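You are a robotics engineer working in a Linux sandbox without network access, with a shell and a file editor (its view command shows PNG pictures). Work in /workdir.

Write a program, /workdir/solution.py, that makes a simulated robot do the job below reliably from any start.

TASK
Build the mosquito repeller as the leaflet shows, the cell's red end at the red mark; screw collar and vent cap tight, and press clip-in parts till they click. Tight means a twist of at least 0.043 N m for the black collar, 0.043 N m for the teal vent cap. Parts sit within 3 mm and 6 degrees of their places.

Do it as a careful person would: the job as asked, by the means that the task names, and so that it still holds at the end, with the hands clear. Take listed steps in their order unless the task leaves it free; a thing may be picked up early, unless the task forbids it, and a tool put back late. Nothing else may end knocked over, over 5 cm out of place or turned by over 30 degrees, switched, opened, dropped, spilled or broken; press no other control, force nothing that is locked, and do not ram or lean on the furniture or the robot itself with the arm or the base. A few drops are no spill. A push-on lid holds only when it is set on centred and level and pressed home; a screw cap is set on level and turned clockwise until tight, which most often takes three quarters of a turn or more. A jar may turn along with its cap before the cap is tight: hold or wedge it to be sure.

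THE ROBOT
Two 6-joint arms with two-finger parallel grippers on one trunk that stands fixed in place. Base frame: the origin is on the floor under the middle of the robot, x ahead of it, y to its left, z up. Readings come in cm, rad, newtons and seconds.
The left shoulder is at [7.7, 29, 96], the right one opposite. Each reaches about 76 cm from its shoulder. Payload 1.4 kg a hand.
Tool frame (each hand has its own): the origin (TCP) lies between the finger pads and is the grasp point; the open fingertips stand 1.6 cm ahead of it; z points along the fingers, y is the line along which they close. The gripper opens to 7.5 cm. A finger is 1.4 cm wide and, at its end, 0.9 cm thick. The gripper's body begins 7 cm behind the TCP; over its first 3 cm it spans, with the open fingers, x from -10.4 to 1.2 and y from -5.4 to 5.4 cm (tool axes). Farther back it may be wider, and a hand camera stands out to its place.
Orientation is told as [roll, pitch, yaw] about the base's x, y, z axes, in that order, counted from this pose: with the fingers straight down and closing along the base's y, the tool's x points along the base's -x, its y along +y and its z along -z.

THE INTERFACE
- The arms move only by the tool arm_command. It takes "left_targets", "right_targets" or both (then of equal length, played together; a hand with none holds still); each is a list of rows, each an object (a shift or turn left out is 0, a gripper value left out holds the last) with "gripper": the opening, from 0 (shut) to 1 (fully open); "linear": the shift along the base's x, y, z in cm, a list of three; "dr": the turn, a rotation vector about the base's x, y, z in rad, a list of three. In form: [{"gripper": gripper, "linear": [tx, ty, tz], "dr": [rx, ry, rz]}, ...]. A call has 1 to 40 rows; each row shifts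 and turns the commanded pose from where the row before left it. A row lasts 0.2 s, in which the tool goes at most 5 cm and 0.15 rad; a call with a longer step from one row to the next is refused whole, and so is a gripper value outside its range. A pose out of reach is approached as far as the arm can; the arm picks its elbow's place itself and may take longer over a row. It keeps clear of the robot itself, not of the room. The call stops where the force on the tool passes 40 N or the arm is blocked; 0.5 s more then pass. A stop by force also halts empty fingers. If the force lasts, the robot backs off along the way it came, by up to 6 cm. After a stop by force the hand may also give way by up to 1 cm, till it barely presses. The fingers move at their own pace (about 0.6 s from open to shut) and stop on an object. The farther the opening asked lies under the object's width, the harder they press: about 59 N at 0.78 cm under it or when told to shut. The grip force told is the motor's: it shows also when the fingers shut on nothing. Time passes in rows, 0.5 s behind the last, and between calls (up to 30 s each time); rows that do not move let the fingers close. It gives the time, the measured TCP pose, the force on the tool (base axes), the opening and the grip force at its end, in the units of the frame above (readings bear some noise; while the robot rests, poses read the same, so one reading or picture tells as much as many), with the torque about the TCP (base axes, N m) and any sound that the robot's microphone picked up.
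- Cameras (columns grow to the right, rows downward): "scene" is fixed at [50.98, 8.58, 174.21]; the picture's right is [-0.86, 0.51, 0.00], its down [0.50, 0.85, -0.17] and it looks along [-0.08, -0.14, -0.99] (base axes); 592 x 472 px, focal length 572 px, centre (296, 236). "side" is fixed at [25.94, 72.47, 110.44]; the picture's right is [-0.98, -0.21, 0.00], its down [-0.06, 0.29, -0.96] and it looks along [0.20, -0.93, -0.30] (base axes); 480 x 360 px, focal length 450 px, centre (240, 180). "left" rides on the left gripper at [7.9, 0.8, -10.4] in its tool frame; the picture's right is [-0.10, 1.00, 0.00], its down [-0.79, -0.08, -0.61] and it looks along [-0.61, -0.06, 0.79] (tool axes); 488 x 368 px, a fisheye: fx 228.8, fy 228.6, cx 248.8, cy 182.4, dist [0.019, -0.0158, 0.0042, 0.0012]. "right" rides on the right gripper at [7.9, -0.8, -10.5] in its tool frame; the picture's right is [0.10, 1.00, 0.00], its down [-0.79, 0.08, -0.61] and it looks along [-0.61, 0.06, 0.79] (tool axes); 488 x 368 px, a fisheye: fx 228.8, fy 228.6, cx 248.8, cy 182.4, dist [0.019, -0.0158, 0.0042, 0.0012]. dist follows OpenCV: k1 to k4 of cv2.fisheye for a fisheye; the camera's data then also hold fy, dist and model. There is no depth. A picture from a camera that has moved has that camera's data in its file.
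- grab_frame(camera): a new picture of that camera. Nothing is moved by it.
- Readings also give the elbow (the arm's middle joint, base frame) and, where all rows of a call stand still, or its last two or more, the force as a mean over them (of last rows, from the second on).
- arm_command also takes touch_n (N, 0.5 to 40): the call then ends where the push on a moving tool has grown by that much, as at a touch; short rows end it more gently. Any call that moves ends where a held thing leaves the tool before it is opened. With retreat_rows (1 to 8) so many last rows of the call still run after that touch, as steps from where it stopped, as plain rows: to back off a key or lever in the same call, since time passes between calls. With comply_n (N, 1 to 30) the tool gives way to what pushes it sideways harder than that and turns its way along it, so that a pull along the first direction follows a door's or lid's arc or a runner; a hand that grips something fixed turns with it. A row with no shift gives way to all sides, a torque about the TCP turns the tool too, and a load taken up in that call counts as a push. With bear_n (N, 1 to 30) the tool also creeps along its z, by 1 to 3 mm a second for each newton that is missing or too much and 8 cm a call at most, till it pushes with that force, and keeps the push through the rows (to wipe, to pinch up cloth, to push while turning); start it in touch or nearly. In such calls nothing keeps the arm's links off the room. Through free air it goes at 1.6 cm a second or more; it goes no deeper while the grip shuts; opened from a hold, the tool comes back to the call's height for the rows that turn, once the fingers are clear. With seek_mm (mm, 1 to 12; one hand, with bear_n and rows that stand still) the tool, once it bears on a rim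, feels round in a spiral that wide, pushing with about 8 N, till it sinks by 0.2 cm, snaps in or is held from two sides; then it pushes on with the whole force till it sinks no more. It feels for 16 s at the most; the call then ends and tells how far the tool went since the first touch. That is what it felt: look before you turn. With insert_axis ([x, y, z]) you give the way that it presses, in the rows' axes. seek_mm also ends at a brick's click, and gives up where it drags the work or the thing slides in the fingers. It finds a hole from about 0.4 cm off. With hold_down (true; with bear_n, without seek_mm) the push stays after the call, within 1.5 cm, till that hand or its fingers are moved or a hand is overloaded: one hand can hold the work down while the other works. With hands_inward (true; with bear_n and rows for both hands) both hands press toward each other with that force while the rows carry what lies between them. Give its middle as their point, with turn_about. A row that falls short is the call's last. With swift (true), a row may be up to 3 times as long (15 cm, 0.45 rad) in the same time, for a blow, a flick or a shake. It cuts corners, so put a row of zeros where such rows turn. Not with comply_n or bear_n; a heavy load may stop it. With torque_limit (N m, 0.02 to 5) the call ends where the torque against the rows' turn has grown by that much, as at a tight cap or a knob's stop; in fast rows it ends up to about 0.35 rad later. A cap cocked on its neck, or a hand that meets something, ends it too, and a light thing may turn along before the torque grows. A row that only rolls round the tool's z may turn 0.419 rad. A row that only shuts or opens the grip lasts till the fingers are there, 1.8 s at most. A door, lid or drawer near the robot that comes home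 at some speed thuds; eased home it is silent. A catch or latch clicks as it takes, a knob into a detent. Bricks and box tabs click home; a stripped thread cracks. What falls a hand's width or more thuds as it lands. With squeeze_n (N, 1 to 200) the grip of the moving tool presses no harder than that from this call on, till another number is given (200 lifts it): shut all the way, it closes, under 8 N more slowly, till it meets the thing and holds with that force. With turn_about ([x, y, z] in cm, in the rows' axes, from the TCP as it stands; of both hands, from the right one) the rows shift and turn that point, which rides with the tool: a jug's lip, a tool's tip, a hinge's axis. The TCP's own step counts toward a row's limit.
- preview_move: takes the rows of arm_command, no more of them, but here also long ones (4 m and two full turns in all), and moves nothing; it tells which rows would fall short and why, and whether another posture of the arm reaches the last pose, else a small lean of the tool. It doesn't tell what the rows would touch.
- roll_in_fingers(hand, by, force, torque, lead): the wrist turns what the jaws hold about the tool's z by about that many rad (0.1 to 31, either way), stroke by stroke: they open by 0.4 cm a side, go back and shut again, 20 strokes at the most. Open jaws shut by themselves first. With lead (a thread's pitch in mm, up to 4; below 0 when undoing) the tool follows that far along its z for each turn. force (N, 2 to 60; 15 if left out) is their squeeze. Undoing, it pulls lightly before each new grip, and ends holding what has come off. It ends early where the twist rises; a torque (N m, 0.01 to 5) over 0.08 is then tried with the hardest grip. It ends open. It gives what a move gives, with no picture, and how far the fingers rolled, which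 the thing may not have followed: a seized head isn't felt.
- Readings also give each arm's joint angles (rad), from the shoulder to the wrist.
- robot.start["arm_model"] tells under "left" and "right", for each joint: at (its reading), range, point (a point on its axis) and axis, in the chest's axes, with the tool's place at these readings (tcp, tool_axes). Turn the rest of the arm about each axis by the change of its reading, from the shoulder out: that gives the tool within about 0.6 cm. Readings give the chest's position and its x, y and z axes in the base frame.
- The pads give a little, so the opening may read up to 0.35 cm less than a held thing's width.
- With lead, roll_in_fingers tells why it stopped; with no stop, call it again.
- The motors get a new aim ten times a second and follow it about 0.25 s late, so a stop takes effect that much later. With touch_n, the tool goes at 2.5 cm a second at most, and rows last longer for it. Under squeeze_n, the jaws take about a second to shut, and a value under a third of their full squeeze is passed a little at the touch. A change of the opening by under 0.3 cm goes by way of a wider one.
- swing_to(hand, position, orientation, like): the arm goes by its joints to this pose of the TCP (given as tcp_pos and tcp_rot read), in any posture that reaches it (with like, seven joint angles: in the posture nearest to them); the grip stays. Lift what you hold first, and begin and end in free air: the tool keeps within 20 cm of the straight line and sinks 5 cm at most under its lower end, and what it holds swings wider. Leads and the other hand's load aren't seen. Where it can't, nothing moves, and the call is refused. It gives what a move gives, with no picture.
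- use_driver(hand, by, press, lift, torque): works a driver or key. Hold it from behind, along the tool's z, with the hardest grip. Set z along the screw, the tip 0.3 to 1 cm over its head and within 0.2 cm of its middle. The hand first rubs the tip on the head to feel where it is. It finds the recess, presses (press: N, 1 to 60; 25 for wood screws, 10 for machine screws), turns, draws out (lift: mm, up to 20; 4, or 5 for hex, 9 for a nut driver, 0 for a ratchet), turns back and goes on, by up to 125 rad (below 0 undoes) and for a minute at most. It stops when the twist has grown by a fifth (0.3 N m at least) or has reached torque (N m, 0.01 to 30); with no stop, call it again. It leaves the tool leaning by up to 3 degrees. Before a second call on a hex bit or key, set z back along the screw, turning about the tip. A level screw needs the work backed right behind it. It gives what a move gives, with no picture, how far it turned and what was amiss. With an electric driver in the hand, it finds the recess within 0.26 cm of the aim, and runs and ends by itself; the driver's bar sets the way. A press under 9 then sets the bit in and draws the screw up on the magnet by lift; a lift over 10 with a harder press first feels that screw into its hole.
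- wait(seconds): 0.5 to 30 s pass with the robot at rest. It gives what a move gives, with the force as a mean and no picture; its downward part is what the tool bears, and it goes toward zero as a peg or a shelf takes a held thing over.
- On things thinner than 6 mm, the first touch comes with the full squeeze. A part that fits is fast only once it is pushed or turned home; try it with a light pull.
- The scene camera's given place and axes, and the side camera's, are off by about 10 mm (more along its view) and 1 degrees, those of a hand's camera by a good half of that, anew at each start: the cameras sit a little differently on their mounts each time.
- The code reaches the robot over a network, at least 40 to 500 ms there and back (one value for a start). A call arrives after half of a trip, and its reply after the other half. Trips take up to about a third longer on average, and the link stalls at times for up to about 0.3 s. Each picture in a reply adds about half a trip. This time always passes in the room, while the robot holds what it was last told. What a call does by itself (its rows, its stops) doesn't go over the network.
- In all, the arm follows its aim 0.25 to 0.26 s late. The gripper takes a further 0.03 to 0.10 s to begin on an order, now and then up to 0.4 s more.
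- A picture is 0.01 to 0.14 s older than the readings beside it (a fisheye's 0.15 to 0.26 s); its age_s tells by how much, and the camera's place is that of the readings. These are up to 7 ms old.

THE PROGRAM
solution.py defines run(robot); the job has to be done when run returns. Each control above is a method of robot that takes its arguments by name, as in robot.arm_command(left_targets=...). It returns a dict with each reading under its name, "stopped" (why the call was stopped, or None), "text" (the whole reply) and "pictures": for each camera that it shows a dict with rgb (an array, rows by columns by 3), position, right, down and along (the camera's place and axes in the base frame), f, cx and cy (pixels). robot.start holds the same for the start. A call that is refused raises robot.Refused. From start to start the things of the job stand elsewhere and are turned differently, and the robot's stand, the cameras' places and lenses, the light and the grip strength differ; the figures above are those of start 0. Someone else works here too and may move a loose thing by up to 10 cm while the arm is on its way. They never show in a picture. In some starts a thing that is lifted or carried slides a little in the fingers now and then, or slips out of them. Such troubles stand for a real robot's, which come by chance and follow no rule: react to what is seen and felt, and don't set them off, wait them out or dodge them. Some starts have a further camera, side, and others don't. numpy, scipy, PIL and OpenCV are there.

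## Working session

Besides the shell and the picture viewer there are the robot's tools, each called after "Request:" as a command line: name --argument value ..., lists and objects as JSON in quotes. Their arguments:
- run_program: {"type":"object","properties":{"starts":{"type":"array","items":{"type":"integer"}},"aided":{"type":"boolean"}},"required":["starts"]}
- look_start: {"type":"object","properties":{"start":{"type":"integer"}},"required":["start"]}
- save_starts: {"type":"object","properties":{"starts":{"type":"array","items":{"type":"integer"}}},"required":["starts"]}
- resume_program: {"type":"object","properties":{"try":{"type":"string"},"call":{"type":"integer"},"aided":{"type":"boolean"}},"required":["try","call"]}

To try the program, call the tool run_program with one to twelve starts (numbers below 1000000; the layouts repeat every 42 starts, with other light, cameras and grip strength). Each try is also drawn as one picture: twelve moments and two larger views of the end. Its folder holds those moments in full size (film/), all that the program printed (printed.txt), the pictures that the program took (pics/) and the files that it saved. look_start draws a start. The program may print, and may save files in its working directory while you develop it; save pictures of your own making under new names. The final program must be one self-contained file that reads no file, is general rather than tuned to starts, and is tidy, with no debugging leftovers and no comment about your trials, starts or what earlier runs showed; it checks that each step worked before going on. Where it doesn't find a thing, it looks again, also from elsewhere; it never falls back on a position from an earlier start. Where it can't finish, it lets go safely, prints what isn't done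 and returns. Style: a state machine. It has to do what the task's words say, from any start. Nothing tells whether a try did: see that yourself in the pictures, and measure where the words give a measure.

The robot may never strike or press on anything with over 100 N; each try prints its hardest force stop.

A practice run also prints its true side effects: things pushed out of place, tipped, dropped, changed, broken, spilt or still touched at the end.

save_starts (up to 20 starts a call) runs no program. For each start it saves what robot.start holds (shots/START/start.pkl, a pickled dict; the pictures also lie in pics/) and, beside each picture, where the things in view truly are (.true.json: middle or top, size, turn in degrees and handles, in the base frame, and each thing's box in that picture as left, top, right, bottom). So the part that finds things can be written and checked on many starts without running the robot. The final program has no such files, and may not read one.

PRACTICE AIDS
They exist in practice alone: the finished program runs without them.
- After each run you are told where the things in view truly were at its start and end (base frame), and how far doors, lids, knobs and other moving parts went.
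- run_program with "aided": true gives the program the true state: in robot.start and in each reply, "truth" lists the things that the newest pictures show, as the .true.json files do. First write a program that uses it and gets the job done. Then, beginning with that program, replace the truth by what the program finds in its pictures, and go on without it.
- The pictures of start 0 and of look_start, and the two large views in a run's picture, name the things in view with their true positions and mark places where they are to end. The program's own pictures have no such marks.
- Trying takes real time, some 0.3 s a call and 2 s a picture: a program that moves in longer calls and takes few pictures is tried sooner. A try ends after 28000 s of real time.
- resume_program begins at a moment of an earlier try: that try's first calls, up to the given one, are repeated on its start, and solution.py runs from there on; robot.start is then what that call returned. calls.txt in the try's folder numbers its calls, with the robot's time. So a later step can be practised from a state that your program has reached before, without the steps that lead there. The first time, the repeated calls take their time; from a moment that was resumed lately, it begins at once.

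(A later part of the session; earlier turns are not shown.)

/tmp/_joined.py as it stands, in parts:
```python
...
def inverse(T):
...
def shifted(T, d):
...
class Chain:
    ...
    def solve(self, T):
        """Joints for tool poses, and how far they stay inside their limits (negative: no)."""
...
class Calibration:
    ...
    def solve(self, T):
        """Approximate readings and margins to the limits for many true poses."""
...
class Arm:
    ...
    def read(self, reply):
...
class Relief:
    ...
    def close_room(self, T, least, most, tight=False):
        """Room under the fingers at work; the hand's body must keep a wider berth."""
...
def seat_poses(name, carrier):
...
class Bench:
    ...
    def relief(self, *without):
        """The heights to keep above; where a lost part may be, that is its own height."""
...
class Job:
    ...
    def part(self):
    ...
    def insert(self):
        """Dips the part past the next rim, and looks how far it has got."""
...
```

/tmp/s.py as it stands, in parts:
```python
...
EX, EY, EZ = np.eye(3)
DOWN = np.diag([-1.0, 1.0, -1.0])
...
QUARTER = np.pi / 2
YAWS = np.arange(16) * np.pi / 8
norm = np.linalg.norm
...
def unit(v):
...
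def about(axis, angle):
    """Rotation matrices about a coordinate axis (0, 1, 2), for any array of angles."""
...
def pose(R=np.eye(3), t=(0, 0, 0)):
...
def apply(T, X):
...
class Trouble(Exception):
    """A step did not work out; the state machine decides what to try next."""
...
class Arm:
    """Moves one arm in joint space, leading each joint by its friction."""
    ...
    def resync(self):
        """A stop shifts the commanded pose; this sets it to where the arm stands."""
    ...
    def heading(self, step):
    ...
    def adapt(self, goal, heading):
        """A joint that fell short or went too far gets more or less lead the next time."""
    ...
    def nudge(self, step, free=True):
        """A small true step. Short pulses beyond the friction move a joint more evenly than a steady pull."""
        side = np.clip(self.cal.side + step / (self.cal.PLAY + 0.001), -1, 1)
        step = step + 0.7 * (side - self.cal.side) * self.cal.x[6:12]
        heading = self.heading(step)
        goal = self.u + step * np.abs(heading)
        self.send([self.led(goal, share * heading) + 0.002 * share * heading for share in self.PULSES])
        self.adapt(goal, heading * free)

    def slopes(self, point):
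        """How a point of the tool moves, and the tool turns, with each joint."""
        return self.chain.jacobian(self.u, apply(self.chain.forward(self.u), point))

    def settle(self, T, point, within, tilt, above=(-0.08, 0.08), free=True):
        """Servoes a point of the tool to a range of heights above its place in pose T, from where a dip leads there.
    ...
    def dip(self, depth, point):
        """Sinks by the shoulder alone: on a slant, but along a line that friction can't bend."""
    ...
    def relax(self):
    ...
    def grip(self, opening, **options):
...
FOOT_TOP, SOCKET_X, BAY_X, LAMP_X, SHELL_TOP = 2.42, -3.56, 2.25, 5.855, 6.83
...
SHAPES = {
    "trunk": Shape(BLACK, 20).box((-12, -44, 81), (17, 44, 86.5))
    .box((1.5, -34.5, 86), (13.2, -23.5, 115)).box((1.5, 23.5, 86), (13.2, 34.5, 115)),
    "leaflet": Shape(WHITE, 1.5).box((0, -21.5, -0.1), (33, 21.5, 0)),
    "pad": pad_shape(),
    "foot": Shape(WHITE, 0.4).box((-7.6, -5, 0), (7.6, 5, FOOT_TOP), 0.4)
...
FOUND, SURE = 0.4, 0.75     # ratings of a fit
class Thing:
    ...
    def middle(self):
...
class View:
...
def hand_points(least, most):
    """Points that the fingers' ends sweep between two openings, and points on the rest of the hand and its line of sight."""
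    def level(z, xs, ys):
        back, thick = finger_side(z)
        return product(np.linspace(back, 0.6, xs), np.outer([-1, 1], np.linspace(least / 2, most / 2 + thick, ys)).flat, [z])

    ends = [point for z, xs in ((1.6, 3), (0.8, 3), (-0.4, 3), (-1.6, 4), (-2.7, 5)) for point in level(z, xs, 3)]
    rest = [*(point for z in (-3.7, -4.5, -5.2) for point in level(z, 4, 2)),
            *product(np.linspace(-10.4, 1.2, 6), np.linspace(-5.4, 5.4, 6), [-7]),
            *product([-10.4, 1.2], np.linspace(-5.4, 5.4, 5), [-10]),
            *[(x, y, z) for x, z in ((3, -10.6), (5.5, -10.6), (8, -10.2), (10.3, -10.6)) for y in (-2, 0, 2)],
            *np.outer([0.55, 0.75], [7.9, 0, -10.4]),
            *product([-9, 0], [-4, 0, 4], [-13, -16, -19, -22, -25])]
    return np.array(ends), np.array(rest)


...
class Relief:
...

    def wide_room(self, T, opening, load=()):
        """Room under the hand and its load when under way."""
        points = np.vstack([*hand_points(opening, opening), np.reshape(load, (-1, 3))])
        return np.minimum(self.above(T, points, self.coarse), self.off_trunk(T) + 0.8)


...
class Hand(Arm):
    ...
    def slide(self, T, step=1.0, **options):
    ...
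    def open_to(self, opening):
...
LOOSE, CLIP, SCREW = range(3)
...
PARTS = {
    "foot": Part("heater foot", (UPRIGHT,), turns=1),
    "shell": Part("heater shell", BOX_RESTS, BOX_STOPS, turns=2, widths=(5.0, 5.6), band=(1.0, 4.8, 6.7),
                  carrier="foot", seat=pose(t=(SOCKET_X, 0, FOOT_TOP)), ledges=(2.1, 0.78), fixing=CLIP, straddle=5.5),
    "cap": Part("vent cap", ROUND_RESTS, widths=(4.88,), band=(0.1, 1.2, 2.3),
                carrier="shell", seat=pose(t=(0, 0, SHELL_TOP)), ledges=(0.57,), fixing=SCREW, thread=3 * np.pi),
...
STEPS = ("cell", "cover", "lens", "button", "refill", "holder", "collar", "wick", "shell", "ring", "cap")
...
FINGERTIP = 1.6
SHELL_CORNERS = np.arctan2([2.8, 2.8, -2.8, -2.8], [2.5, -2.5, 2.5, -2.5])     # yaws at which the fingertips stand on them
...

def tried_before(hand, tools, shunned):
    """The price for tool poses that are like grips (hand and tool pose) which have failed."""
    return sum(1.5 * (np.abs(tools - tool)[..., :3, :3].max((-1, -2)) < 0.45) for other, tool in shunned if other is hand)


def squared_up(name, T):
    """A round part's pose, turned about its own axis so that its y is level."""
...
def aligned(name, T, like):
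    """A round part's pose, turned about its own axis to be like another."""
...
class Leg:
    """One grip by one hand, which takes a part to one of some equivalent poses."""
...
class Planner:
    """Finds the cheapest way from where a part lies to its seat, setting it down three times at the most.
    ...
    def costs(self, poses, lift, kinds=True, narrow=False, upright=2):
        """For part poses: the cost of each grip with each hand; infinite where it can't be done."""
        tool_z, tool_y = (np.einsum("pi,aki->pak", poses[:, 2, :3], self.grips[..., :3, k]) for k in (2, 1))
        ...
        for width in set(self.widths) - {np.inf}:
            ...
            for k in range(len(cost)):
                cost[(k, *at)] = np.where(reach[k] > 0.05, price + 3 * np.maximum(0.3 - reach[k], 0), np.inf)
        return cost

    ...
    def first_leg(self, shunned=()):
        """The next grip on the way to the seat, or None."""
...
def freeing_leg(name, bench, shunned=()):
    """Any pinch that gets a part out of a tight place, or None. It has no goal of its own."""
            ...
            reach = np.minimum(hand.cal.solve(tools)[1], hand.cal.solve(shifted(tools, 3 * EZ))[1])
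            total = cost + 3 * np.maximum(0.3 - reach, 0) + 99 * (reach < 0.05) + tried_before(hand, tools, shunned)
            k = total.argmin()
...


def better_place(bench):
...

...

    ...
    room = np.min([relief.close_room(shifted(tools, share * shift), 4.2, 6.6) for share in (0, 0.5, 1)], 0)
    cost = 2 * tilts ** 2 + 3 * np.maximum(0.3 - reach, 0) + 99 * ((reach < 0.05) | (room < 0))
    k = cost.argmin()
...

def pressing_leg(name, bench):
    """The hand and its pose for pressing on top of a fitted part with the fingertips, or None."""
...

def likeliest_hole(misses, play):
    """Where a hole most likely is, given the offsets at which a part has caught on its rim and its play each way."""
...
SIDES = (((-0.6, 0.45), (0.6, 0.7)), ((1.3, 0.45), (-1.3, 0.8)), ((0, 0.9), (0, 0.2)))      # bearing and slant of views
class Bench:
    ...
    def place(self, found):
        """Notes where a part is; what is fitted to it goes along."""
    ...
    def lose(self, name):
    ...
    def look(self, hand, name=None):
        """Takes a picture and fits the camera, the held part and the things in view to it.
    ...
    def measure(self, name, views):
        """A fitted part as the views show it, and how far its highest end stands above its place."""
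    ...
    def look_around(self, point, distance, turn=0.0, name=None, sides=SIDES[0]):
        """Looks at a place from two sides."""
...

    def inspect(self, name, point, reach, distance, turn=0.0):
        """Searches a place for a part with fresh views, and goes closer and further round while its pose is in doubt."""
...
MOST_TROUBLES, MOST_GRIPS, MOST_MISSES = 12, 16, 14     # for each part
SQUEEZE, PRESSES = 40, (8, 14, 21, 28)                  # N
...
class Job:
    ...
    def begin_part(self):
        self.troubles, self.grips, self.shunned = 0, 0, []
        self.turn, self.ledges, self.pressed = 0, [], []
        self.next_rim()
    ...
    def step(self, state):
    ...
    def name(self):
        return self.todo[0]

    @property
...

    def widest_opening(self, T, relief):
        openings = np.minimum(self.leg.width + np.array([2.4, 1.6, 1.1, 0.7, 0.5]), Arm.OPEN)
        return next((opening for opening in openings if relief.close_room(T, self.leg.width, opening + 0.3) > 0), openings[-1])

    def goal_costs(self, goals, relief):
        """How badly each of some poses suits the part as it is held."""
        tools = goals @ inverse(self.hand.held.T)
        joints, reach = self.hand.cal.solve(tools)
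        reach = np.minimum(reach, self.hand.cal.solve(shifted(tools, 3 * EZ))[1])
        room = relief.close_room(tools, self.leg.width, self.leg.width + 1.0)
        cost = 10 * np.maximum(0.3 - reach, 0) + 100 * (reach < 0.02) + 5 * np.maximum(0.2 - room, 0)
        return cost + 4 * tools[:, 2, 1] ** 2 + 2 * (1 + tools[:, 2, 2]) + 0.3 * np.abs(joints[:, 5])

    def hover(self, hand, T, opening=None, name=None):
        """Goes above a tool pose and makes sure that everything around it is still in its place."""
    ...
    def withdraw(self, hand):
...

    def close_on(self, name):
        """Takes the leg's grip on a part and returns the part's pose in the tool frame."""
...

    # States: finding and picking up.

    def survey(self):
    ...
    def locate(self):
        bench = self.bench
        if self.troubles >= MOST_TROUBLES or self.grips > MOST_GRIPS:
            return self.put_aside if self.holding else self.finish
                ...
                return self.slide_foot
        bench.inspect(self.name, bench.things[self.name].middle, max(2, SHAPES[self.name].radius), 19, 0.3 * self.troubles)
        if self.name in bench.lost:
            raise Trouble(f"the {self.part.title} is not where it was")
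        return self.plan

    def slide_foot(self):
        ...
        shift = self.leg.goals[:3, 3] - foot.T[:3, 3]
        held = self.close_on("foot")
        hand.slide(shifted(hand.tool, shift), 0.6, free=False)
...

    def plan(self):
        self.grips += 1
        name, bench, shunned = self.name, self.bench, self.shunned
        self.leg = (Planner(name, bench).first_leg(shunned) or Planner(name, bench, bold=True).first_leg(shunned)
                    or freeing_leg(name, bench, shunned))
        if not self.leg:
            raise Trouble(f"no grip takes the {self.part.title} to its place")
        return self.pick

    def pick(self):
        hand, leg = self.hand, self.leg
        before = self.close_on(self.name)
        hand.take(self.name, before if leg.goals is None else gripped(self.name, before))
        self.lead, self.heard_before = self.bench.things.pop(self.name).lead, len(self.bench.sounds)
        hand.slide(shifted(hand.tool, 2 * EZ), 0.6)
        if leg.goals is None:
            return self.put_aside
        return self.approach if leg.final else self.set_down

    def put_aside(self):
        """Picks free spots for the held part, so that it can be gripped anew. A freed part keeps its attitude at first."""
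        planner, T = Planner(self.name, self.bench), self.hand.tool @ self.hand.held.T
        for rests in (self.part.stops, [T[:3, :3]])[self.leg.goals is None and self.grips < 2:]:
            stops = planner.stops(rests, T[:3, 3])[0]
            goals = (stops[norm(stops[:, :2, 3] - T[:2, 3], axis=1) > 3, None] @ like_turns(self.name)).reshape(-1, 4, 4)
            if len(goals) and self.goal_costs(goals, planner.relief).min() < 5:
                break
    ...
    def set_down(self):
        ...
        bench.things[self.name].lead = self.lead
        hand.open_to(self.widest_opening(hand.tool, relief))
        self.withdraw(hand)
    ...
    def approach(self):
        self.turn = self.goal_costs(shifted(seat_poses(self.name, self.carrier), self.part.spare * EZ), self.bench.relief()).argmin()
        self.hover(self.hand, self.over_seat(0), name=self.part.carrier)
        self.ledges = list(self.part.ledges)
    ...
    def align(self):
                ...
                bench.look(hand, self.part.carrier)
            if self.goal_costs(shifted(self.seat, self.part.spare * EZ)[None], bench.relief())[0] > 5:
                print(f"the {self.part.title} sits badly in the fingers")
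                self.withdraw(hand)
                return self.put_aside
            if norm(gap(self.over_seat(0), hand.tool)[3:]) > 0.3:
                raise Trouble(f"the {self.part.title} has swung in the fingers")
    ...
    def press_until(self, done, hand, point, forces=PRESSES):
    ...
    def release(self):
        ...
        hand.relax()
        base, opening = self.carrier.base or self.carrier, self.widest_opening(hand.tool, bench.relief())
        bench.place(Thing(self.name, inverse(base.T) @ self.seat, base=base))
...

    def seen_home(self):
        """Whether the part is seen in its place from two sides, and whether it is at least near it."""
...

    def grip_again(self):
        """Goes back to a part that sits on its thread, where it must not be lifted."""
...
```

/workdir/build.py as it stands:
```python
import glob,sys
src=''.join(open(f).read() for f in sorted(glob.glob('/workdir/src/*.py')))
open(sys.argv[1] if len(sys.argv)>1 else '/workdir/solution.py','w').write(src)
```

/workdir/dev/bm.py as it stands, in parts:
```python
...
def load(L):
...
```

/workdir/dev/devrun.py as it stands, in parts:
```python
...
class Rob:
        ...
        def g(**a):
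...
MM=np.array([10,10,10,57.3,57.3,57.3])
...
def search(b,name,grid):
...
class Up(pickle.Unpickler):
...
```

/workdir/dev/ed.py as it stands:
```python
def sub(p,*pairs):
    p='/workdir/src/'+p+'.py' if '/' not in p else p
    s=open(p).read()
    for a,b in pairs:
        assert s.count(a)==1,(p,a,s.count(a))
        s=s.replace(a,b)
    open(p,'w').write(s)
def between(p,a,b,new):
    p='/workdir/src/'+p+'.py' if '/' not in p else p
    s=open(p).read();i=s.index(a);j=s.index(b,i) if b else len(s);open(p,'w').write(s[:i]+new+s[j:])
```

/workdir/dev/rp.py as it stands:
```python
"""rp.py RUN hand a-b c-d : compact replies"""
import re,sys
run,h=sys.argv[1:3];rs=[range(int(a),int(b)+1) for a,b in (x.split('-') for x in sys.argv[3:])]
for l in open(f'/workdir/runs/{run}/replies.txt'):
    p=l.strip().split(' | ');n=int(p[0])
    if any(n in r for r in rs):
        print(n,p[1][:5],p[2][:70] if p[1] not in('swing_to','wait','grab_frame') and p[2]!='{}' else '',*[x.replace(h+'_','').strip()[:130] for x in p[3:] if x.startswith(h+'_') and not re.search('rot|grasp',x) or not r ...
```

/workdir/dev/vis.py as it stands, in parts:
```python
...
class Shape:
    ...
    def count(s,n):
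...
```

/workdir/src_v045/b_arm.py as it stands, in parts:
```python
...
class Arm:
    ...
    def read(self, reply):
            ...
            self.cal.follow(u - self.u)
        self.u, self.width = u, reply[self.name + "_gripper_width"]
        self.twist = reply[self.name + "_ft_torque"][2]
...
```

```bash
cd /workdir; sed -n '1,/^PICK #69/p' runs/045_start865/log.txt | cut -c1-160; python3 dev/rp.py 045_start865 left 30-42 | sed 's/ft_//g; s/gripper_//' | cut -c1-170;  sed -n '/^PICK #54/,/^PICK #160/p' runs/045_start869/log.txt | cut -c1-160 | grep -v rub; sed -n '/^PICK #455/,/^PICK #575/p;/^PICK #8[89]/,/^PICK #1021/p' runs/045_start855/log.txt | cut -c1-160| grep -v rub; grep -B3 "sits badly" runs/045_start{848,855,875}/log.txt | cut -c1-170 | grep -v rub
```

```text
SURVEY #0
SLIDE_FOOT #26
the fingers missed the heater foot
RECOVER #38
SLIDE_FOOT #41
PICK #69 cell right stop tilt=10 6.15
30 arm_c  tcp_pos: [52.21, 24.73, 80.09] force: [0.5, -0.2, 1.9] torque: [0.02, -0.07, -0.05] width: 4.82
31 wait  tcp_pos: [52.21, 24.73, 80.1] force: [1.3, 0.1, 1.4] mean force: [0.78, -1.3, 1.73] torque: [0.06, 0.01, -0.07] width: 4.82
32 grab_  taken
33 arm_c  tcp_pos: [52.27, 24.73, 80.05] force: [-0.5, -0.7, 2.7] torque: [0.02, 0.02, 0.01] width: 4.82
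34 arm_c  tcp_pos: [52.27, 24.73, 80.04] force: [-2.9, 0.6, 2.8] torque: [-0.06, -0.02, 0.01] width: 4.79
35 arm_c  tcp_pos: [52.27, 24.72, 80.04] force: [-1.4, -0.3, 2.7] torque: [-0.05, -0.07, -0.03] width: 4.79
36 arm_c  tcp_pos: [52.25, 24.66, 80.05] force: [-3.1, -0.4, 3.2] torque: [-0.08, -0.08, -0.05] width: 4.79
37 arm_c  tcp_pos: [52.24, 24.64, 80.03] force: [-6.7, 0.8, 2.5] torque: [-0.06, -0.08, -0.03] width: 4.79
38 arm_c {'squeeze_n': 40} tcp_pos: [52.63, 24.6, 80.09] force: [-4.2, 0.6, 0.8] mean force: [-4.55, 0.91, 1.35] torque: [-0.02, 0.04, 0.01] width: 0.01
39 arm_c  tcp_pos: [53.03, 24.54, 80.21] force: [0.4, -0.5, 1.7] mean force: [-2.53, 0.43, 1.02] torque: [-0.02, 0.06, 0.03] width: 4.73
40 arm_c  tcp_pos: [53.23, 24.43, 81.99] force: [-0.6, -0.1, -0.4] torque: [0.01, -0.04, 0.0] width: 4.73
41 arm_c  tcp_pos: [53.23, 24.43, 81.99] force: [-1.2, 0.2, -0.8] mean force: [-0.45, 0.41, -0.84] torque: [-0.01, -0.08, 0.03] width: 4.73
42 arm_c  tcp_pos: [52.59, 24.64, 81.45] force: [-4.4, 1.0, -0.4] torque: [0.02, -0.06, 0.03] width: 4.73
PICK #54 cell right final tilt=20 5.71
CAUGHT #82 [2.7 -3.6 7.1] r1.0/0.7 err [0.1 -0.8 -0.8] t92 2.43 -0.33 z2.1-4.3 t93 y1
CAUGHT #92 [1.1 -4.5 6.7] r1.0/0.8 err [1.9 -0.3 0.7] t95 2.32 -0.24 z1.8-4.3 t95 y1
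CAUGHT #98 [0.4 -4.6 6.6] r1.0/0.8 err [1.9 -0.6 1.7] t100 2.22 -0.25 z1.5-4.3 t98 y1
CAUGHT #108 [-0.6 -2.3 7.3] r1.0/0.7 err [2.6 -0.8 2.4] t96 2.10 0.05 z1.7-4.1 t94 y1
CAUGHT #113 [-0.7 -1.9 8.0] r1.0/0.8 err [2.2 -0.7 1.1] t94 2.10 0.05 z1.9-4.3 t94 y1
CAUGHT #118 [-1.3 -1.6 12.9] r1.0/0.7 err [2.9 -0.1 1.0] t94 2.09 0.15 z2.4-4.7 t94 y1
CAUGHT #123 [-3.2 4.0 8.8] r1.0/0.7 err [-0.8 -0.4 -3.1] t97 1.88 0.33 z2.4-4.8 t86 y1
RELEASE #143 [-0.3 1.4 3.9] r1.0/0.7 err [-1.2 -0.1 -2.0] t88 2.20 0.02 z2.0-4.0 t90 y0
  seen cell 2 1.08 rise 0.09 2.20 0.02 z1.4-3.4 t90 y0
  search cover 0.80 [2.3 -1.3 -4.4] tilt 0/6 yaw 162/-14.0
PICK #160 cover right final tilt=20 5.06
PICK #455 refill left stop tilt=40 6.54
PICK #482 refill left final tilt=0 0.31
RELEASE #511 [-0.2 1.3 0.5] r1.0/0.6 err [0.8 1.1 0.1] t0 -3.70 0.03 z2.0-7.4 t0 y0
  seen refill 2 0.68 rise 0.01 -3.60 0.03 z2.0-7.4 t0 y0
the refill is not home yet
  search refill 0.79 [-2.7 0.7 4.1] tilt 0/0 yaw 179/2.0
PICK #532 refill left final tilt=0 0.32
RELEASE #560 [-1.3 0.2 0.6] r1.2/1.0 err [-0.0 -0.0 0.4] t0 -3.70 0.03 z2.0-7.4 t1 y0
  seen refill 2 0.95 rise 0.01 -3.70 0.03 z2.0-7.4 t0 y0
PICK #575 holder left final tilt=0 1.39
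runs/045_start848/log.txt-   !!  heard: snap
runs/045_start848/log.txt-RELEASE #311 [0.7 -0.6 -0.7] r1.0/0.9 err [-1.3 0.4 -0.7] t1 5.82 1.95 z1.8-3.4 t2 y-149
runs/045_start848/log.txt-PICK #321 button left final tilt=0 1.14
runs/045_start848/log.txt:the button cap sits badly in the fingers
--
runs/045_start855/log.txt-RELEASE #598 [-0.6 0.3 -0.3] r0.9/0.9 err [-0.5 0.3 -0.6] t1 -3.70 0.03 z6.8-8.2 t0 y-86
runs/045_start855/log.txt-PICK #608 collar right stop tilt=0 3.63
runs/045_start855/log.txt-PICK #634 collar left final tilt=0 0.31
runs/045_start855/log.txt:the collar sits badly in the fingers
--
runs/045_start875/log.txt-CAUGHT #143 [0.2 3.3 8.8] r1.1/1.1 err [-0.4 -0.2 0.1] t1 2.23 0.28 z2.8-4.7 t1 y0
runs/045_start875/log.txt-CAUGHT #148 [-0.1 7.9 6.4] r1.1/0.9 err [-2.3 0.1 -3.2] t3 2.22 0.51 z2.8-4.8 t1 y0
runs/045_start875/log.txt:the cell cover sits badly in the fingers
```

```bash
cd /workdir; export OMP_NUM_THREADS=1; cat > dev/_t.py <<'E'
import sys;sys.path.insert(0,'/workdir/dev')
from devrun import *
for s in (848,855,875,869,877):
  for f in sorted(glob.glob(f'/workdir/runs/045_start{s}/ck*.pkl')):
    job,state,n,tr=Up(open(f,'rb')).load()
    if state=='put_aside' and job.leg.final:
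        h=job.hand;tools=shifted(seat_poses(job.name,job.carrier),job.part.spare*EZ)@inverse(h.held.T);rel=job.bench.relief()
        print(s,n,job.name,'turn',job.turn,'held',gap(h.held.T,inverse(job.leg.grip))*MM,'true',tr[job.name]['tilt'],'r',h.held.rating)
        print('  reach',h.cal.solve(tools)[1],'\n  lifted',h.cal.solve(shifted(tools,(job.part.ledges[0]+1)*EZ))[1],'\n  room',rel.close_room(tools,job.leg.width,job.leg.width+1))
E
python3 dev/_t.py
```

```text
(no output)
```

```bash
cd /workdir; export OMP_NUM_THREADS=1; grep -h -A2 "sits badly" runs/045_start{848,855,875,869,877}/log.txt | grep PUT_AS; cat > dev/_t.py <<'E'
import sys;sys.path.insert(0,'/workdir/dev')
from devrun import *
import devrun
for s in (848,855,875,869):
  L=open(f'/workdir/runs/045_start{s}/log.txt').read();n=int(re.search(r'sits badly.*\nPUT_ASIDE #(\d+)',L)[1])
  cks=[f for f in sorted(glob.glob(f'/workdir/runs/045_start{s}/ck*.pkl')) if int(f[-8:-4])<=n]
  job,state,_,tr=Up(open(cks[-1],'rb')).load();print(s,n,state,job.leg.final)
  h=job.hand;tools=shifted(seat_poses(job.name,job.carrier),job.part.spare*EZ)@inverse(h.held.T);rel=job.bench.relief()
  print(job.name,'turn',job.turn,'held',gap(h.held.T,inverse(job.leg.grip))*MM,'true',tr[job.name]['tilt'],'r',h.held.rating)
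  print('  reach',h.cal.solve(tools)[1],'\n  lifted',h.cal.solve(shifted(tools,(job.part.ledges[0]+1)*EZ))[1],'\n  room',rel.close_room(tools,job.leg.width,job.leg.width+1))
E
python3 dev/_t.py
```

```text
PUT_ASIDE #341
PUT_ASIDE #665
PUT_ASIDE #149
PUT_ASIDE #643
PUT_ASIDE #801
848 341 set_down False
button turn 2 held [ -0.69   0.15  -0.51   0.37  -2.31 -18.23] true 1 r 1.0317303337631416
  reach [ 0.64  0.64  0.66  0.71  0.73  0.35 -0.06 -0.48 -0.93 -0.79 -0.34  0.09  0.5   0.78  0.72  0.67] 
  lifted [ 0.59  0.59  0.61  0.66  0.72  0.35 -0.06 -0.48 -0.93 -0.79 -0.34  0.09  0.5   0.73  0.67  0.62] 
  room [-1.01 -0.98 -0.95  0.32  0.31  0.31 -0.97 -1.02 -1.01 -1.01 -1.    0.31  0.3  -0.25 -1.02 -1.01]
855 665 set_down False
collar turn 4 held [   2.19    0.29   -4.24   -2.42    1.22 -126.16] true 1 r 0.8882079427724044
  reach [ 0.59  0.75  0.74  0.73  0.73  0.73  0.73  0.74  0.61  0.21 -0.2  -0.63 -1.07 -0.65 -0.22  0.2 ] 
  lifted [ 0.59  0.64  0.63  0.63  0.62  0.63  0.63  0.64  0.61  0.21 -0.2  -0.63 -1.07 -0.65 -0.22  0.2 ] 
  room [-0.04 -0.04 -0.04 -0.04 -1.14 -0.04 -1.15 -0.04 -0.04 -0.04 -0.04 -0.03 -0.03 -0.03 -0.04 -0.04]
875 149 set_down False
cover turn 1 held [-3.76  0.6   3.83  0.03 -3.23  0.14] true 1 r 0.8807506108614241
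  reach [-0.65  0.03] 
  lifted [-0.65 -0.04] 
  room [0.64 0.64]
869 643 set_down False
wick turn 11 held [  0.18  -0.     0.74 -16.36   1.2   29.05] true 5 r 0.539337974901863
  reach [-0.36 -0.38 -0.36 -0.3  -0.27 -0.27 -0.27 -0.24 -0.69 -1.03 -0.59 -0.13 -0.27 -0.27 -0.27 -0.3 ] 
  lifted [-0.46 -0.47 -0.46 -0.4  -0.29 -0.27 -0.27 -0.24 -0.69 -1.03 -0.59 -0.13 -0.27 -0.27 -0.3  -0.4 ] 
  room [0.36 0.36 0.36 0.36 0.37 0.37 0.37 0.36 0.36 0.36 0.36 0.36 0.37 0.37 0.37 0.36]
```

```bash
cd /workdir/dev; export OMP_NUM_THREADS=1; cat > _e.py <<'E'
from ed import *
sub('e_room',
('''    ends = [point for z, xs in ((1.6, 3), (0.8, 3), (-0.4, 3), (-1.6, 4), (-2.7, 5)) for point in level(z, xs, 3)]
''','''    ends = [point for z, xs in ((1.6, 3), (0.8, 3), (-0.4, 3), (-1.6, 4), (-2.7, 5)) for point in level(z, xs, 3)]
    ends += [point for z in (1.35, 1.1, 0.5, 0.2, -0.1, -0.7, -1, -1.3, -2, -2.35) for point in level(z, 1, 3)]
'''))
sub('b_arm',
('''        self.adapt(goal, heading * free)

    def slopes''','''        self.adapt(goal, heading * free)
        if free and not heading[0] and abs(self.u[0] - goal[0]) > 0.004:
            self.trim[:, 0] = 0
            self.resync()

    def slopes'''),
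('''        """A small true step. Short pulses beyond the friction move a joint more evenly than a steady pull."""
''','''        """A small true step. Short pulses beyond the friction move a joint more evenly than a steady pull.

        An arm that creeps sideways unbidden shows that the commanded pose has shifted.
        """
'''))
sub('g_parts',("straddle=5.5","straddle=5.8"))
sub('i_plan',
('''def tried_before(''','''def strain(reach):
    """The price for working this close to a joint's limit; the arm's true shape is known only roughly."""
    return 3 * np.maximum(0.3 - reach, 0) + 20 * np.maximum(0.15 - reach, 0)


def tried_before('''),
("price + 3 * np.maximum(0.3 - reach[k], 0), np.inf)","price + strain(reach[k]), np.inf)"),
("total = cost + 3 * np.maximum(0.3 - reach, 0) + 99","total = cost + strain(reach) + 99"),
("cost = 2 * tilts ** 2 + 3 * np.maximum(0.3 - reach, 0) + 99","cost = 2 * tilts ** 2 + strain(reach) + 99"))
between('i_plan','def pressing_leg(','def likeliest_hole','''def pressing_leg(name, bench, by_sides):
    """The hand and its pose for pressing on a fitted part's top with the fingertips, or for gripping the shell; or None."""
    thing, relief = bench.things[name], bench.relief(*[name] * by_sides)
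    if by_sides:
        yaws, top, width = [-QUARTER, QUARTER], SHELL_TOP - 1.8, PARTS[name].widths[1]
    elif name == "shell":
        yaws, top, width = SHELL_CORNERS, SHELL_TOP, PARTS[name].straddle
    else:
        yaws, top, width = YAWS, thing.shape.corners[:, 2].max(), PARTS[name].straddle
    yaws, tilts = (g.ravel() for g in np.meshgrid(yaws, np.arange(-2, 4) * np.pi / 18))
    R = about(2, yaws) @ about(1, tilts) @ DOWN
    grips = pose(R, top * EZ - FINGERTIP * R[..., 2])
    tools = shifted(thing.T @ grips, 0.3 * EZ)
    cost = 8 * tilts ** 2 + 99 * (relief.close_room(tools, width, width, tight=True) < -0.1)
    cost += 2 * (relief.wide_room(shifted(tools, EZ), width) < 0.3)
    legs = []
    for hand in bench.hands:
        reach = np.minimum(hand.cal.solve(tools)[1], hand.cal.solve(shifted(tools, 3 * EZ))[1])
        total = cost + strain(reach) + 99 * (reach < 0.05)
        legs.append(Leg(hand, grips[total.argmin()], width, None, False, total.min()))
    return min((leg for leg in legs if leg.cost < 99), key=lambda leg: leg.cost, default=None)


def crowding(name, bench, places):
    """The other loose parts that are close to some places of a part, the most hindering first."""
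    radius, loose = SHAPES[name].radius, [thing for thing in bench.scene if thing.name in set(STEPS) - {name} and not thing.base]
    gaps = {thing: min(norm((thing.middle - place)[:2]) for place in places) - radius - thing.shape.radius for thing in loose}
    return [thing.name for thing in sorted(loose, key=lambda thing: gaps[thing] - 0.5 * thing.middle[2]) if gaps[thing] < 2]


''')
sub('k_job',
('''        self.troubles, self.grips, self.shunned = 0, 0, []
''','''        self.troubles, self.grips, self.shunned, self.failed_plans = 0, 0, [], 0
        self.in_the_way, self.cleared = None, set()
'''),
('''        return self.todo[0]
''','''        """The part that is being handled."""
        return self.in_the_way or self.todo[0]
'''),
('''    def widest_opening(self, T, relief):
        openings = np.minimum(self.leg.width + np.array([2.4, 1.6, 1.1, 0.7, 0.5]), Arm.OPEN)
        return next((opening for opening in openings if relief.close_room(T, self.leg.width, opening + 0.3) > 0), openings[-1])

    def goal_costs(self, goals, relief):
        """How badly each of some poses suits the part as it is held."""
''','''    def goal_costs(self, goals, relief, lift=3.0):
        """How badly each of some poses, and the way down to it, suits the part as it is held."""
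'''),
("self.hand.cal.solve(shifted(tools, 3 * EZ))[1])\n        room = relief.close_room(tools, self.leg.width, self.leg.width + 1.0)\n",
 "self.hand.cal.solve(shifted(tools, lift * EZ))[1] + 0.03)\n        room = relief.close_room(tools, self.leg.width, self.leg.width + 1.0)\n"),
('''    def hover(self,''','''    def seat_costs(self):
        seats = shifted(seat_poses(self.name, self.carrier), self.part.spare * EZ)
        return self.goal_costs(seats, self.bench.relief(), max(3, self.part.ledges[0] + 1))

    def hover(self,'''),
("hand.open_to(self.widest_opening(hand.tool, relief))","hand.open_to(relief.widest_opening(hand.tool, self.leg.width))"),
("self.widest_opening(hand.tool, bench.relief())","bench.relief().widest_opening(hand.tool, self.leg.width)"),
('''        self.turn = self.goal_costs(shifted(seat_poses(self.name, self.carrier), self.part.spare * EZ), self.bench.relief()).argmin()
''','''        self.turn = self.seat_costs().argmin()
'''),
('''            if self.goal_costs(shifted(self.seat, self.part.spare * EZ)[None], bench.relief())[0] > 5:
                print(f"the {self.part.title} sits badly in the fingers")
                self.withdraw(hand)
                return self.put_aside
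''','''            costs = self.seat_costs()
            if costs[self.turn] > 5:
                self.leg.final = costs.min() < 5
                raise Trouble(f"the {self.part.title} can't be put in from this side")
'''),
('held = self.close_on("foot")','held = self.close_on("foot", self.leg)'),
('before = self.close_on(self.name)','before = self.close_on(self.name, leg)'),
('''        self.close_on(self.name)
''','''        self.close_on(self.name, self.leg)
'''),
('''        bench = self.bench
        if self.troubles >= MOST''','''        bench, self.in_the_way = self.bench, self.in_the_way if self.holding else None
        if self.troubles >= MOST'''),
('''        bench.inspect(self.name, bench.things[self.name].middle, max(2, SHAPES[self.name].radius), 19, 0.3 * self.troubles)
        if self.name in bench.lost:
            raise Trouble(f"the {self.part.title} is not where it was")
        return self.plan
''','''        self.inspect()
        return self.plan
'''),
('''    # States: finding and picking up.
''','''    def inspect(self):
        self.bench.inspect(self.name, self.bench.things[self.name].middle, max(2, SHAPES[self.name].radius), 19, 0.3 * self.troubles)
        if self.name in self.bench.lost:
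            raise Trouble(f"the {self.part.title} is not where it was")

    # States: finding and picking up.
'''))
between('k_job','    def close_on(','    def inspect(','''    def line_up(self, hand, T):
        """Brings the fingers exactly above a tool pose, before they go down past something close by."""
        hand.settle(shifted(T, (hand.tool - T)[2, 3] * EZ), FINGERTIP * EZ, within=0.08, tilt=0.03, above=(-0.4, 0.4))

    def close_on(self, name, leg):
        """Takes a leg's grip on a part and returns the part's pose in the tool frame. Fingers that shut on nothing go deeper."""
        bench, hand, thing = self.bench, leg.hand, self.bench.things[name]
        planned = squared_up(name, thing.T)

        def grasp(back=0.0):
            T = aligned(name, thing.T, planned) @ leg.grip
            return shifted(T, back * unit(EZ - T[2, 1] * T[:3, 1]))

        opening = bench.relief(name).widest_opening(grasp(), leg.width)
        self.hover(hand, grasp(2), opening, name)
        self.shunned.append((hand, grasp()))
        if opening < leg.width + 1.5:
            self.line_up(hand, grasp(2))
        if abs(grasp()[2, 1]) > 0.1:
            hand.slide(grasp(2))
        hand.slide(grasp(0.5))
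        bench.look(hand, name)
        hand.settle(grasp(), FINGERTIP * EZ, within=0.07, tilt=0.025)
        for deeper in range(3):
            if deeper:
                hand.open_to(opening)
                hand.dip(0.22, FINGERTIP * EZ)
                hand.relax()
            before = inverse(hand.tool) @ aligned(name, thing.T, planned)
            hand.grip(0, squeeze_n=SQUEEZE)
            if hand.width > 0.2:
                break
        if not (0.5 * leg.width if leg.goals is None else leg.width - 0.37) < hand.width < leg.width + 0.2:
            raise Trouble(f"the fingers missed the {PARTS[name].title}")
        self.shunned.pop()
        return before

''')
between('k_job','    def plan(','    def pick(','''    def plan(self):
        self.grips += 1
        name, bench, shunned = self.name, self.bench, self.shunned
        leg = Planner(name, bench).first_leg(shunned) or Planner(name, bench, bold=True).first_leg(shunned)
        self.failed_plans += not leg
        places = [bench.things[name].middle] + [apply(self.seat, SHAPES[name].middle)] * (not leg)
        others = [other for other in crowding(name, bench, places) if other not in self.cleared]
        self.leg = leg or freeing_leg(name, bench, shunned)
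        if others and (not self.leg or self.failed_plans + len(shunned) > 1):
            self.in_the_way = others[0]
            return self.clear
        if not self.leg:
            raise Trouble(f"no grip takes the {self.part.title} to its place")
        return self.pick

    def clear(self):
        """Takes away a part that is in the fingers' way."""
        self.cleared.add(self.name)
        self.grips, self.shunned, self.failed_plans = self.grips + 1, [], 0
        self.inspect()
        self.leg = freeing_leg(self.name, self.bench)
        if not self.leg:
            raise Trouble(f"no grip takes the {self.part.title} out of the way")
        return self.pick

''')
between('k_job','    def seen_home(','    def grip_again(','''    def seen_in_place(self):
        """The fitted part as it is seen from two sides, or more if in doubt, and how high it stands; None if it is not there."""
        bench, seen, rise = self.bench, None, 0
        bench.views = []
        for sides in SIDES:
            bench.look_around(bench.things[self.name].middle, 18, 0.3 * self.troubles, self.name, sides)
            if bench.views:
                seen, rise = bench.measure(self.name, bench.views)
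                if not 0.1 < seen.rating < SURE:
                    break
        return seen if seen and seen.rating > FOUND and rise < 1.5 else None, rise

    def check(self):
        """A clip-in part is home if it has clicked; any other must be seen in its place."""
        bench, part = self.bench, self.part
        if (self.open_clips > 0 or self.name == "cap" and not self.pressed) and self.to_press():
            return self.press_home
        if part.fixing == CLIP and self.open_clips <= 0:
            return self.next_part
        seen, rise = self.seen_in_place()
        fast = {LOOSE: True, CLIP: "snap" in bench.sounds or self.troubles > 2, SCREW: self.stiff_strokes}[part.fixing]
        if seen and seen.rating > 0.6 and rise < 0.25 and fast:
            return self.next_part
        print(f"the {part.title} is not home yet")
        self.troubles += 1
        if self.troubles >= MOST_TROUBLES:
            return self.finish
        if seen and part.fixing == SCREW:
            return self.grip_again
        if seen and part.carrier != "foot":
            bench.place(seen)
            return self.plan
        bench.lose(self.name)
        return self.locate

    def next_part(self):
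        if self.open_clips > 0:
            print(f"Not sure: a clip has not been heard to click after the {self.part.title}")
        self.todo.pop(0)
        self.begin_part()
        return self.locate if self.todo else self.finish

    def to_press(self):
        """The fitted parts whose clips may be open, the likeliest first. Work on top of the shell tends to unclip it."""
        fitted = [name for name in reversed(STEPS) if name in self.bench.things and self.bench.things[name].base]
        covered, close = {"holder": "collar", "ring": "cap"}, (self.name, self.part.carrier)
        names = [name for name in fitted if PARTS[name].fixing == CLIP and covered.get(name) not in fitted
                 and (name in close or "pop" in self.bench.sounds)]
        if "snap" in self.bench.sounds:
            names.sort(key=lambda name: name != "shell")
        rounds = {name: self.pressed.count(name) / (1 + (name == "shell")) for name in names}
        return sorted((name for name in names if rounds[name] < 2), key=lambda name: rounds[name] + 2 * (name not in close))

    def press_home(self):
        """Presses on top of a fitted part with the fingertips. Every other time, the shell is pressed down in a grip instead."""
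        name, point = self.to_press()[0], FINGERTIP * EZ
        by_sides = name == "shell" and self.pressed.count(name) % 2
        self.pressed.append(name)
        leg = pressing_leg(name, self.bench, by_sides)
        if not leg:
            return self.check
        hand, thing, before = leg.hand, self.bench.things[name], self.open_clips
        if by_sides:
            self.close_on(name, leg)
        else:
            self.hover(hand, shifted(thing.T @ leg.grip, 0.5 * EZ), leg.width, name)
            tool = shifted(thing.T @ leg.grip, 0.2 * EZ)
            self.line_up(hand, tool)
            hand.slide(shifted(tool, 0.8 * EZ), 0.6)
            hand.settle(tool, point, within=0.08, tilt=0.04, above=(0.5, 1.0))
            hand.dip(1.1, point)
        self.press_until(lambda: self.open_clips < before or (hand.tool - thing.T @ leg.grip)[2, 3] < -0.5, hand, point)
        hand.open_to(hand.opening)
        self.withdraw(hand)
        return self.check

''')
sub('e_room',('''    def wide_room(''','''    def widest_opening(self, T, width):
        """How far the fingers can open around a thing of this width."""
        openings = np.minimum(width + np.array([2.4, 1.6, 1.1, 0.7, 0.5]), Arm.OPEN)
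        return next((opening for opening in openings if self.close_room(T, width, opening + 0.3) > 0), openings[-1])

    def wide_room('''))
E
python3 _e.py; cd ..; python3 build.py /tmp/s.py; python3 dev/lint.py /tmp/s.py | head -2; cat dev/smoke.py; cat dev/sm.py; cat dev/bp.py
```

```text
undefined set()
once []
"""runs states from a checkpoint on an ideal fake robot with a frozen picture: smoke.py RUN ckN state[,state..] [name]"""
import sys,os;sys.path.insert(0,'/workdir/dev')
from devrun import *
import devrun as D
class Ideal:
    Refused=KeyboardInterrupt
    def __init__(s,pic): s.pic=pic;s.start={};s.say=''
    def rep(s):
        r={'stopped':None,'text':s.say,'clock':0}
        for h in s.hands:
            T=s.T[h.name];u=h.chain.solve(T)[0];rd=np.zeros(7);rd[Chain.REAL]=u*h.chain.sign+Chain.ZERO
            r.update({h.name+'_joint angles':rd,h.name+'_tcp_pos':T[:3,3],h.name+'_tcp_rot':Rotation.from_matrix(T[:3,:3]@DOWN).as_euler('xyz'),h.name+'_gripper_width':s.w[h.name],h.name+'_ft_torque':[0,0,.2]})
        return r
    def arm_command(s,**a):
        for h in s.hands:
            for row in a.get(h.name+'_targets',[]):
                s.T[h.name]=nudged(s.T[h.name],np.r_[row['linear'],row['dr']])
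                if 'gripper' in row: s.w[h.name]=row['gripper']*7.5 or s.job.leg.width-.05
        return s.rep()
    def wait(s,**a): return s.rep()
    swing_to=wait
    def grab_frame(s,camera): return {**s.rep(),'pictures':{camera:s.pic}}
def load(run,n):
    os.makedirs('/tmp/smoke',exist_ok=True);os.chdir('/tmp/smoke');d=f'/workdir/runs/{run}/'
    k=max(f for f in glob.glob(d+'K*.pkl') if int(f[-8:-4])<=n);D.ROB=None;pic=unpack(Up(open(k,'rb')).load()[3])
    r=Ideal(pic);job,state=begin(r,d+f'ck{n:04d}.pkl');D.LOG=sys.stdout;r.job=job;r.hands=job.bench.hands
    r.T={h.name:h.commanded for h in r.hands};r.w={h.name:h.width for h in r.hands};return job,state,r
if __name__=='__main__':
    for st in sys.argv[3].split(','):
        job,state,r=load(sys.argv[1],int(sys.argv[2]))
        if len(sys.argv)>4: exec(sys.argv[4])
        n=[0]
        def until(j,s): n[0]+=1;return n[0]>int(os.environ.get('N',4))
        drive(job,getattr(job,st),until)
"""one line a part: sm.py RUNNO [starts]"""
import sys,glob,re
r=sys.argv[1]
for d in sorted(glob.glob(f'/workdir/runs/{r}_start*'),key=lambda d:int(d.split('start')[-1])):
    s=d.split('start')[-1]
    if sys.argv[2:] and s not in sys.argv[2:]: continue
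    out=[];cur=None;toks=[]
    def flush():
        t=[]
        for x in toks:
            if t and t[-1][0]==x: t[-1][1]+=1
            else: t.append([x,1])
        line=' '.join(x+(f'*{n}' if n>1 else '') for x,n in t)
        line=re.sub(r'(?:P C(?:\*\d)? ){3,}',lambda m:f'(P C)*{m.group(0).count("P")} ',line)
        if line: out.append(line)
        toks.clear()
    for l in open(d+'/log.txt'):
        w=l.split()
        if not w: continue
        if w[0]=='PICK':
            if w[2]!=cur: flush();cur=w[2];toks.append(f'{cur}{w[1]}:')
            toks.append(w[3][0]+{'final':'F','stop':'s','free':'free'}[w[4]]+(w[5][5:] if int(w[5][5:])>25 else ''))
        elif w[0] in('CAUGHT','PRESS','RELEASE','SCREW','PRESS_HOME','PUT_ASIDE','SLIDE_FOOT','GRIP_AGAIN'): toks.append({'CAUGHT':'C','PRESS':'P','RELEASE':'R','PRESS_HOME':'H','PUT_ASIDE':'aside'}.get(w[0],w[0].lower()))
        elif w[0] in('SURVEY','RECOVER','twists','seen') : pass
        elif w[0]=='rub': toks[-1]+=('~' if w[1]=='0' else '^')
        elif w[0]=='FINISH': toks.append('FINISH'+w[1])
        elif w[0]=='search': toks.append('?'+w[1])
        elif 'NOLOC' in l: toks.append('noloc')
        elif w[0]=='!!':
            toks.append('+'+l.split('heard:')[1].strip().replace(' ','') if 'heard:' in l else '!'+' '.join(w[1:6]))
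        else: toks.append('<'+l.strip().replace('the ','')[:60]+'>')
    flush();print('==',s,f'L{int(s)%42}');print(' | '.join(out))
"""plans for odd parts"""
from bi import *
import devrun as D
Bench.search=D._search
def world(L):
    f=f'/workdir/cache/w{L}.pk'
    if not os.path.exists(f):
        c,b,tr=survey(L)
        for n in PARTS:
            if n in c and abs(tr[n]['tilt'])>4 and len(views(c,n))>1: p=true_at(b,tr,n);b.views=views(c,n)[:4];b.search(n,table_grid(p[:2]-2,p[:2]+2,.3))
        pickle.dump({n:(t.T,t.level,t.snug) for n,t in b.things.items() if n in PARTS},open(f,'wb'))
    c,b=load(L)
    for n,(T,level,snug) in pickle.load(open(f,'rb')).items(): b.place(Thing(n,T,level=level));b.things[n].snug=snug
    b.lost={}
    run=next(r for r in sorted(glob.glob('/workdir/runs/0[34]*'),reverse=True) if int(r.split('start')[1])%42==L and len(glob.glob(r+'/K*'))>7 and r[14:17] in('037','038','041'))
    b.hands=D.replay(sorted(glob.glob(run+'/K*'))[7])[0].hands;return b,truth_of(L)
def plans(L,only=None):
    b,tr=world(L);out=[]
    for k in range(2):
        leg=better_place(b)
        if leg: b.things['foot'].T=leg.goals
    for n in STEPS:
        odd=abs(tr[n]['tilt']-90*(n=='cell'))>4;o=[];t0=time.time()
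        if n not in b.things: out.append(n+' LOST');continue
        for k in range(6 if odd or only else 0):
            t=b.things[n];kind='';leg=Planner(n,b).first_leg()
            if not leg: leg=Planner(n,b,bold=True).first_leg();kind='BOLD '
            if not leg: leg=freeing_leg(n,b);kind='FREE '
            if not leg: o.append('NONE');break
            tool=squared_up(n,t.T)@leg.grip
            o.append(f'{kind}t{tilt(t):.0f} {leg.hand.name[0]} {np.degrees(np.arccos(min(1,-tool[2,2]))):.0f}/{np.degrees(np.arcsin(tool[2,1])):.0f} c{leg.cost:.1f}')
            if leg.final or leg.goals is None: break
            b.place(Thing(n,leg.goals[0],level=True))
        if o and (odd or len(o)>1 or o[0][0]!='t'): out.append(n+': '+' > '.join(o))
        carrier=b.things[PARTS[n].carrier];base=carrier.base or carrier
        b.place(Thing(n,inverse(base.T)@seat_poses(n,carrier)[0],base=base))
    print('P',L,'; '.join(out),flush=True)
if __name__=='__main__':
    for L in [int(a) for a in sys.argv[2:]] or [2,3,4,5,6,7,8,9,11,13,14,15,18,19,21,23,24,25,26,27,29,31,32,34][int(sys.argv[1])::2]: plans(L)
```

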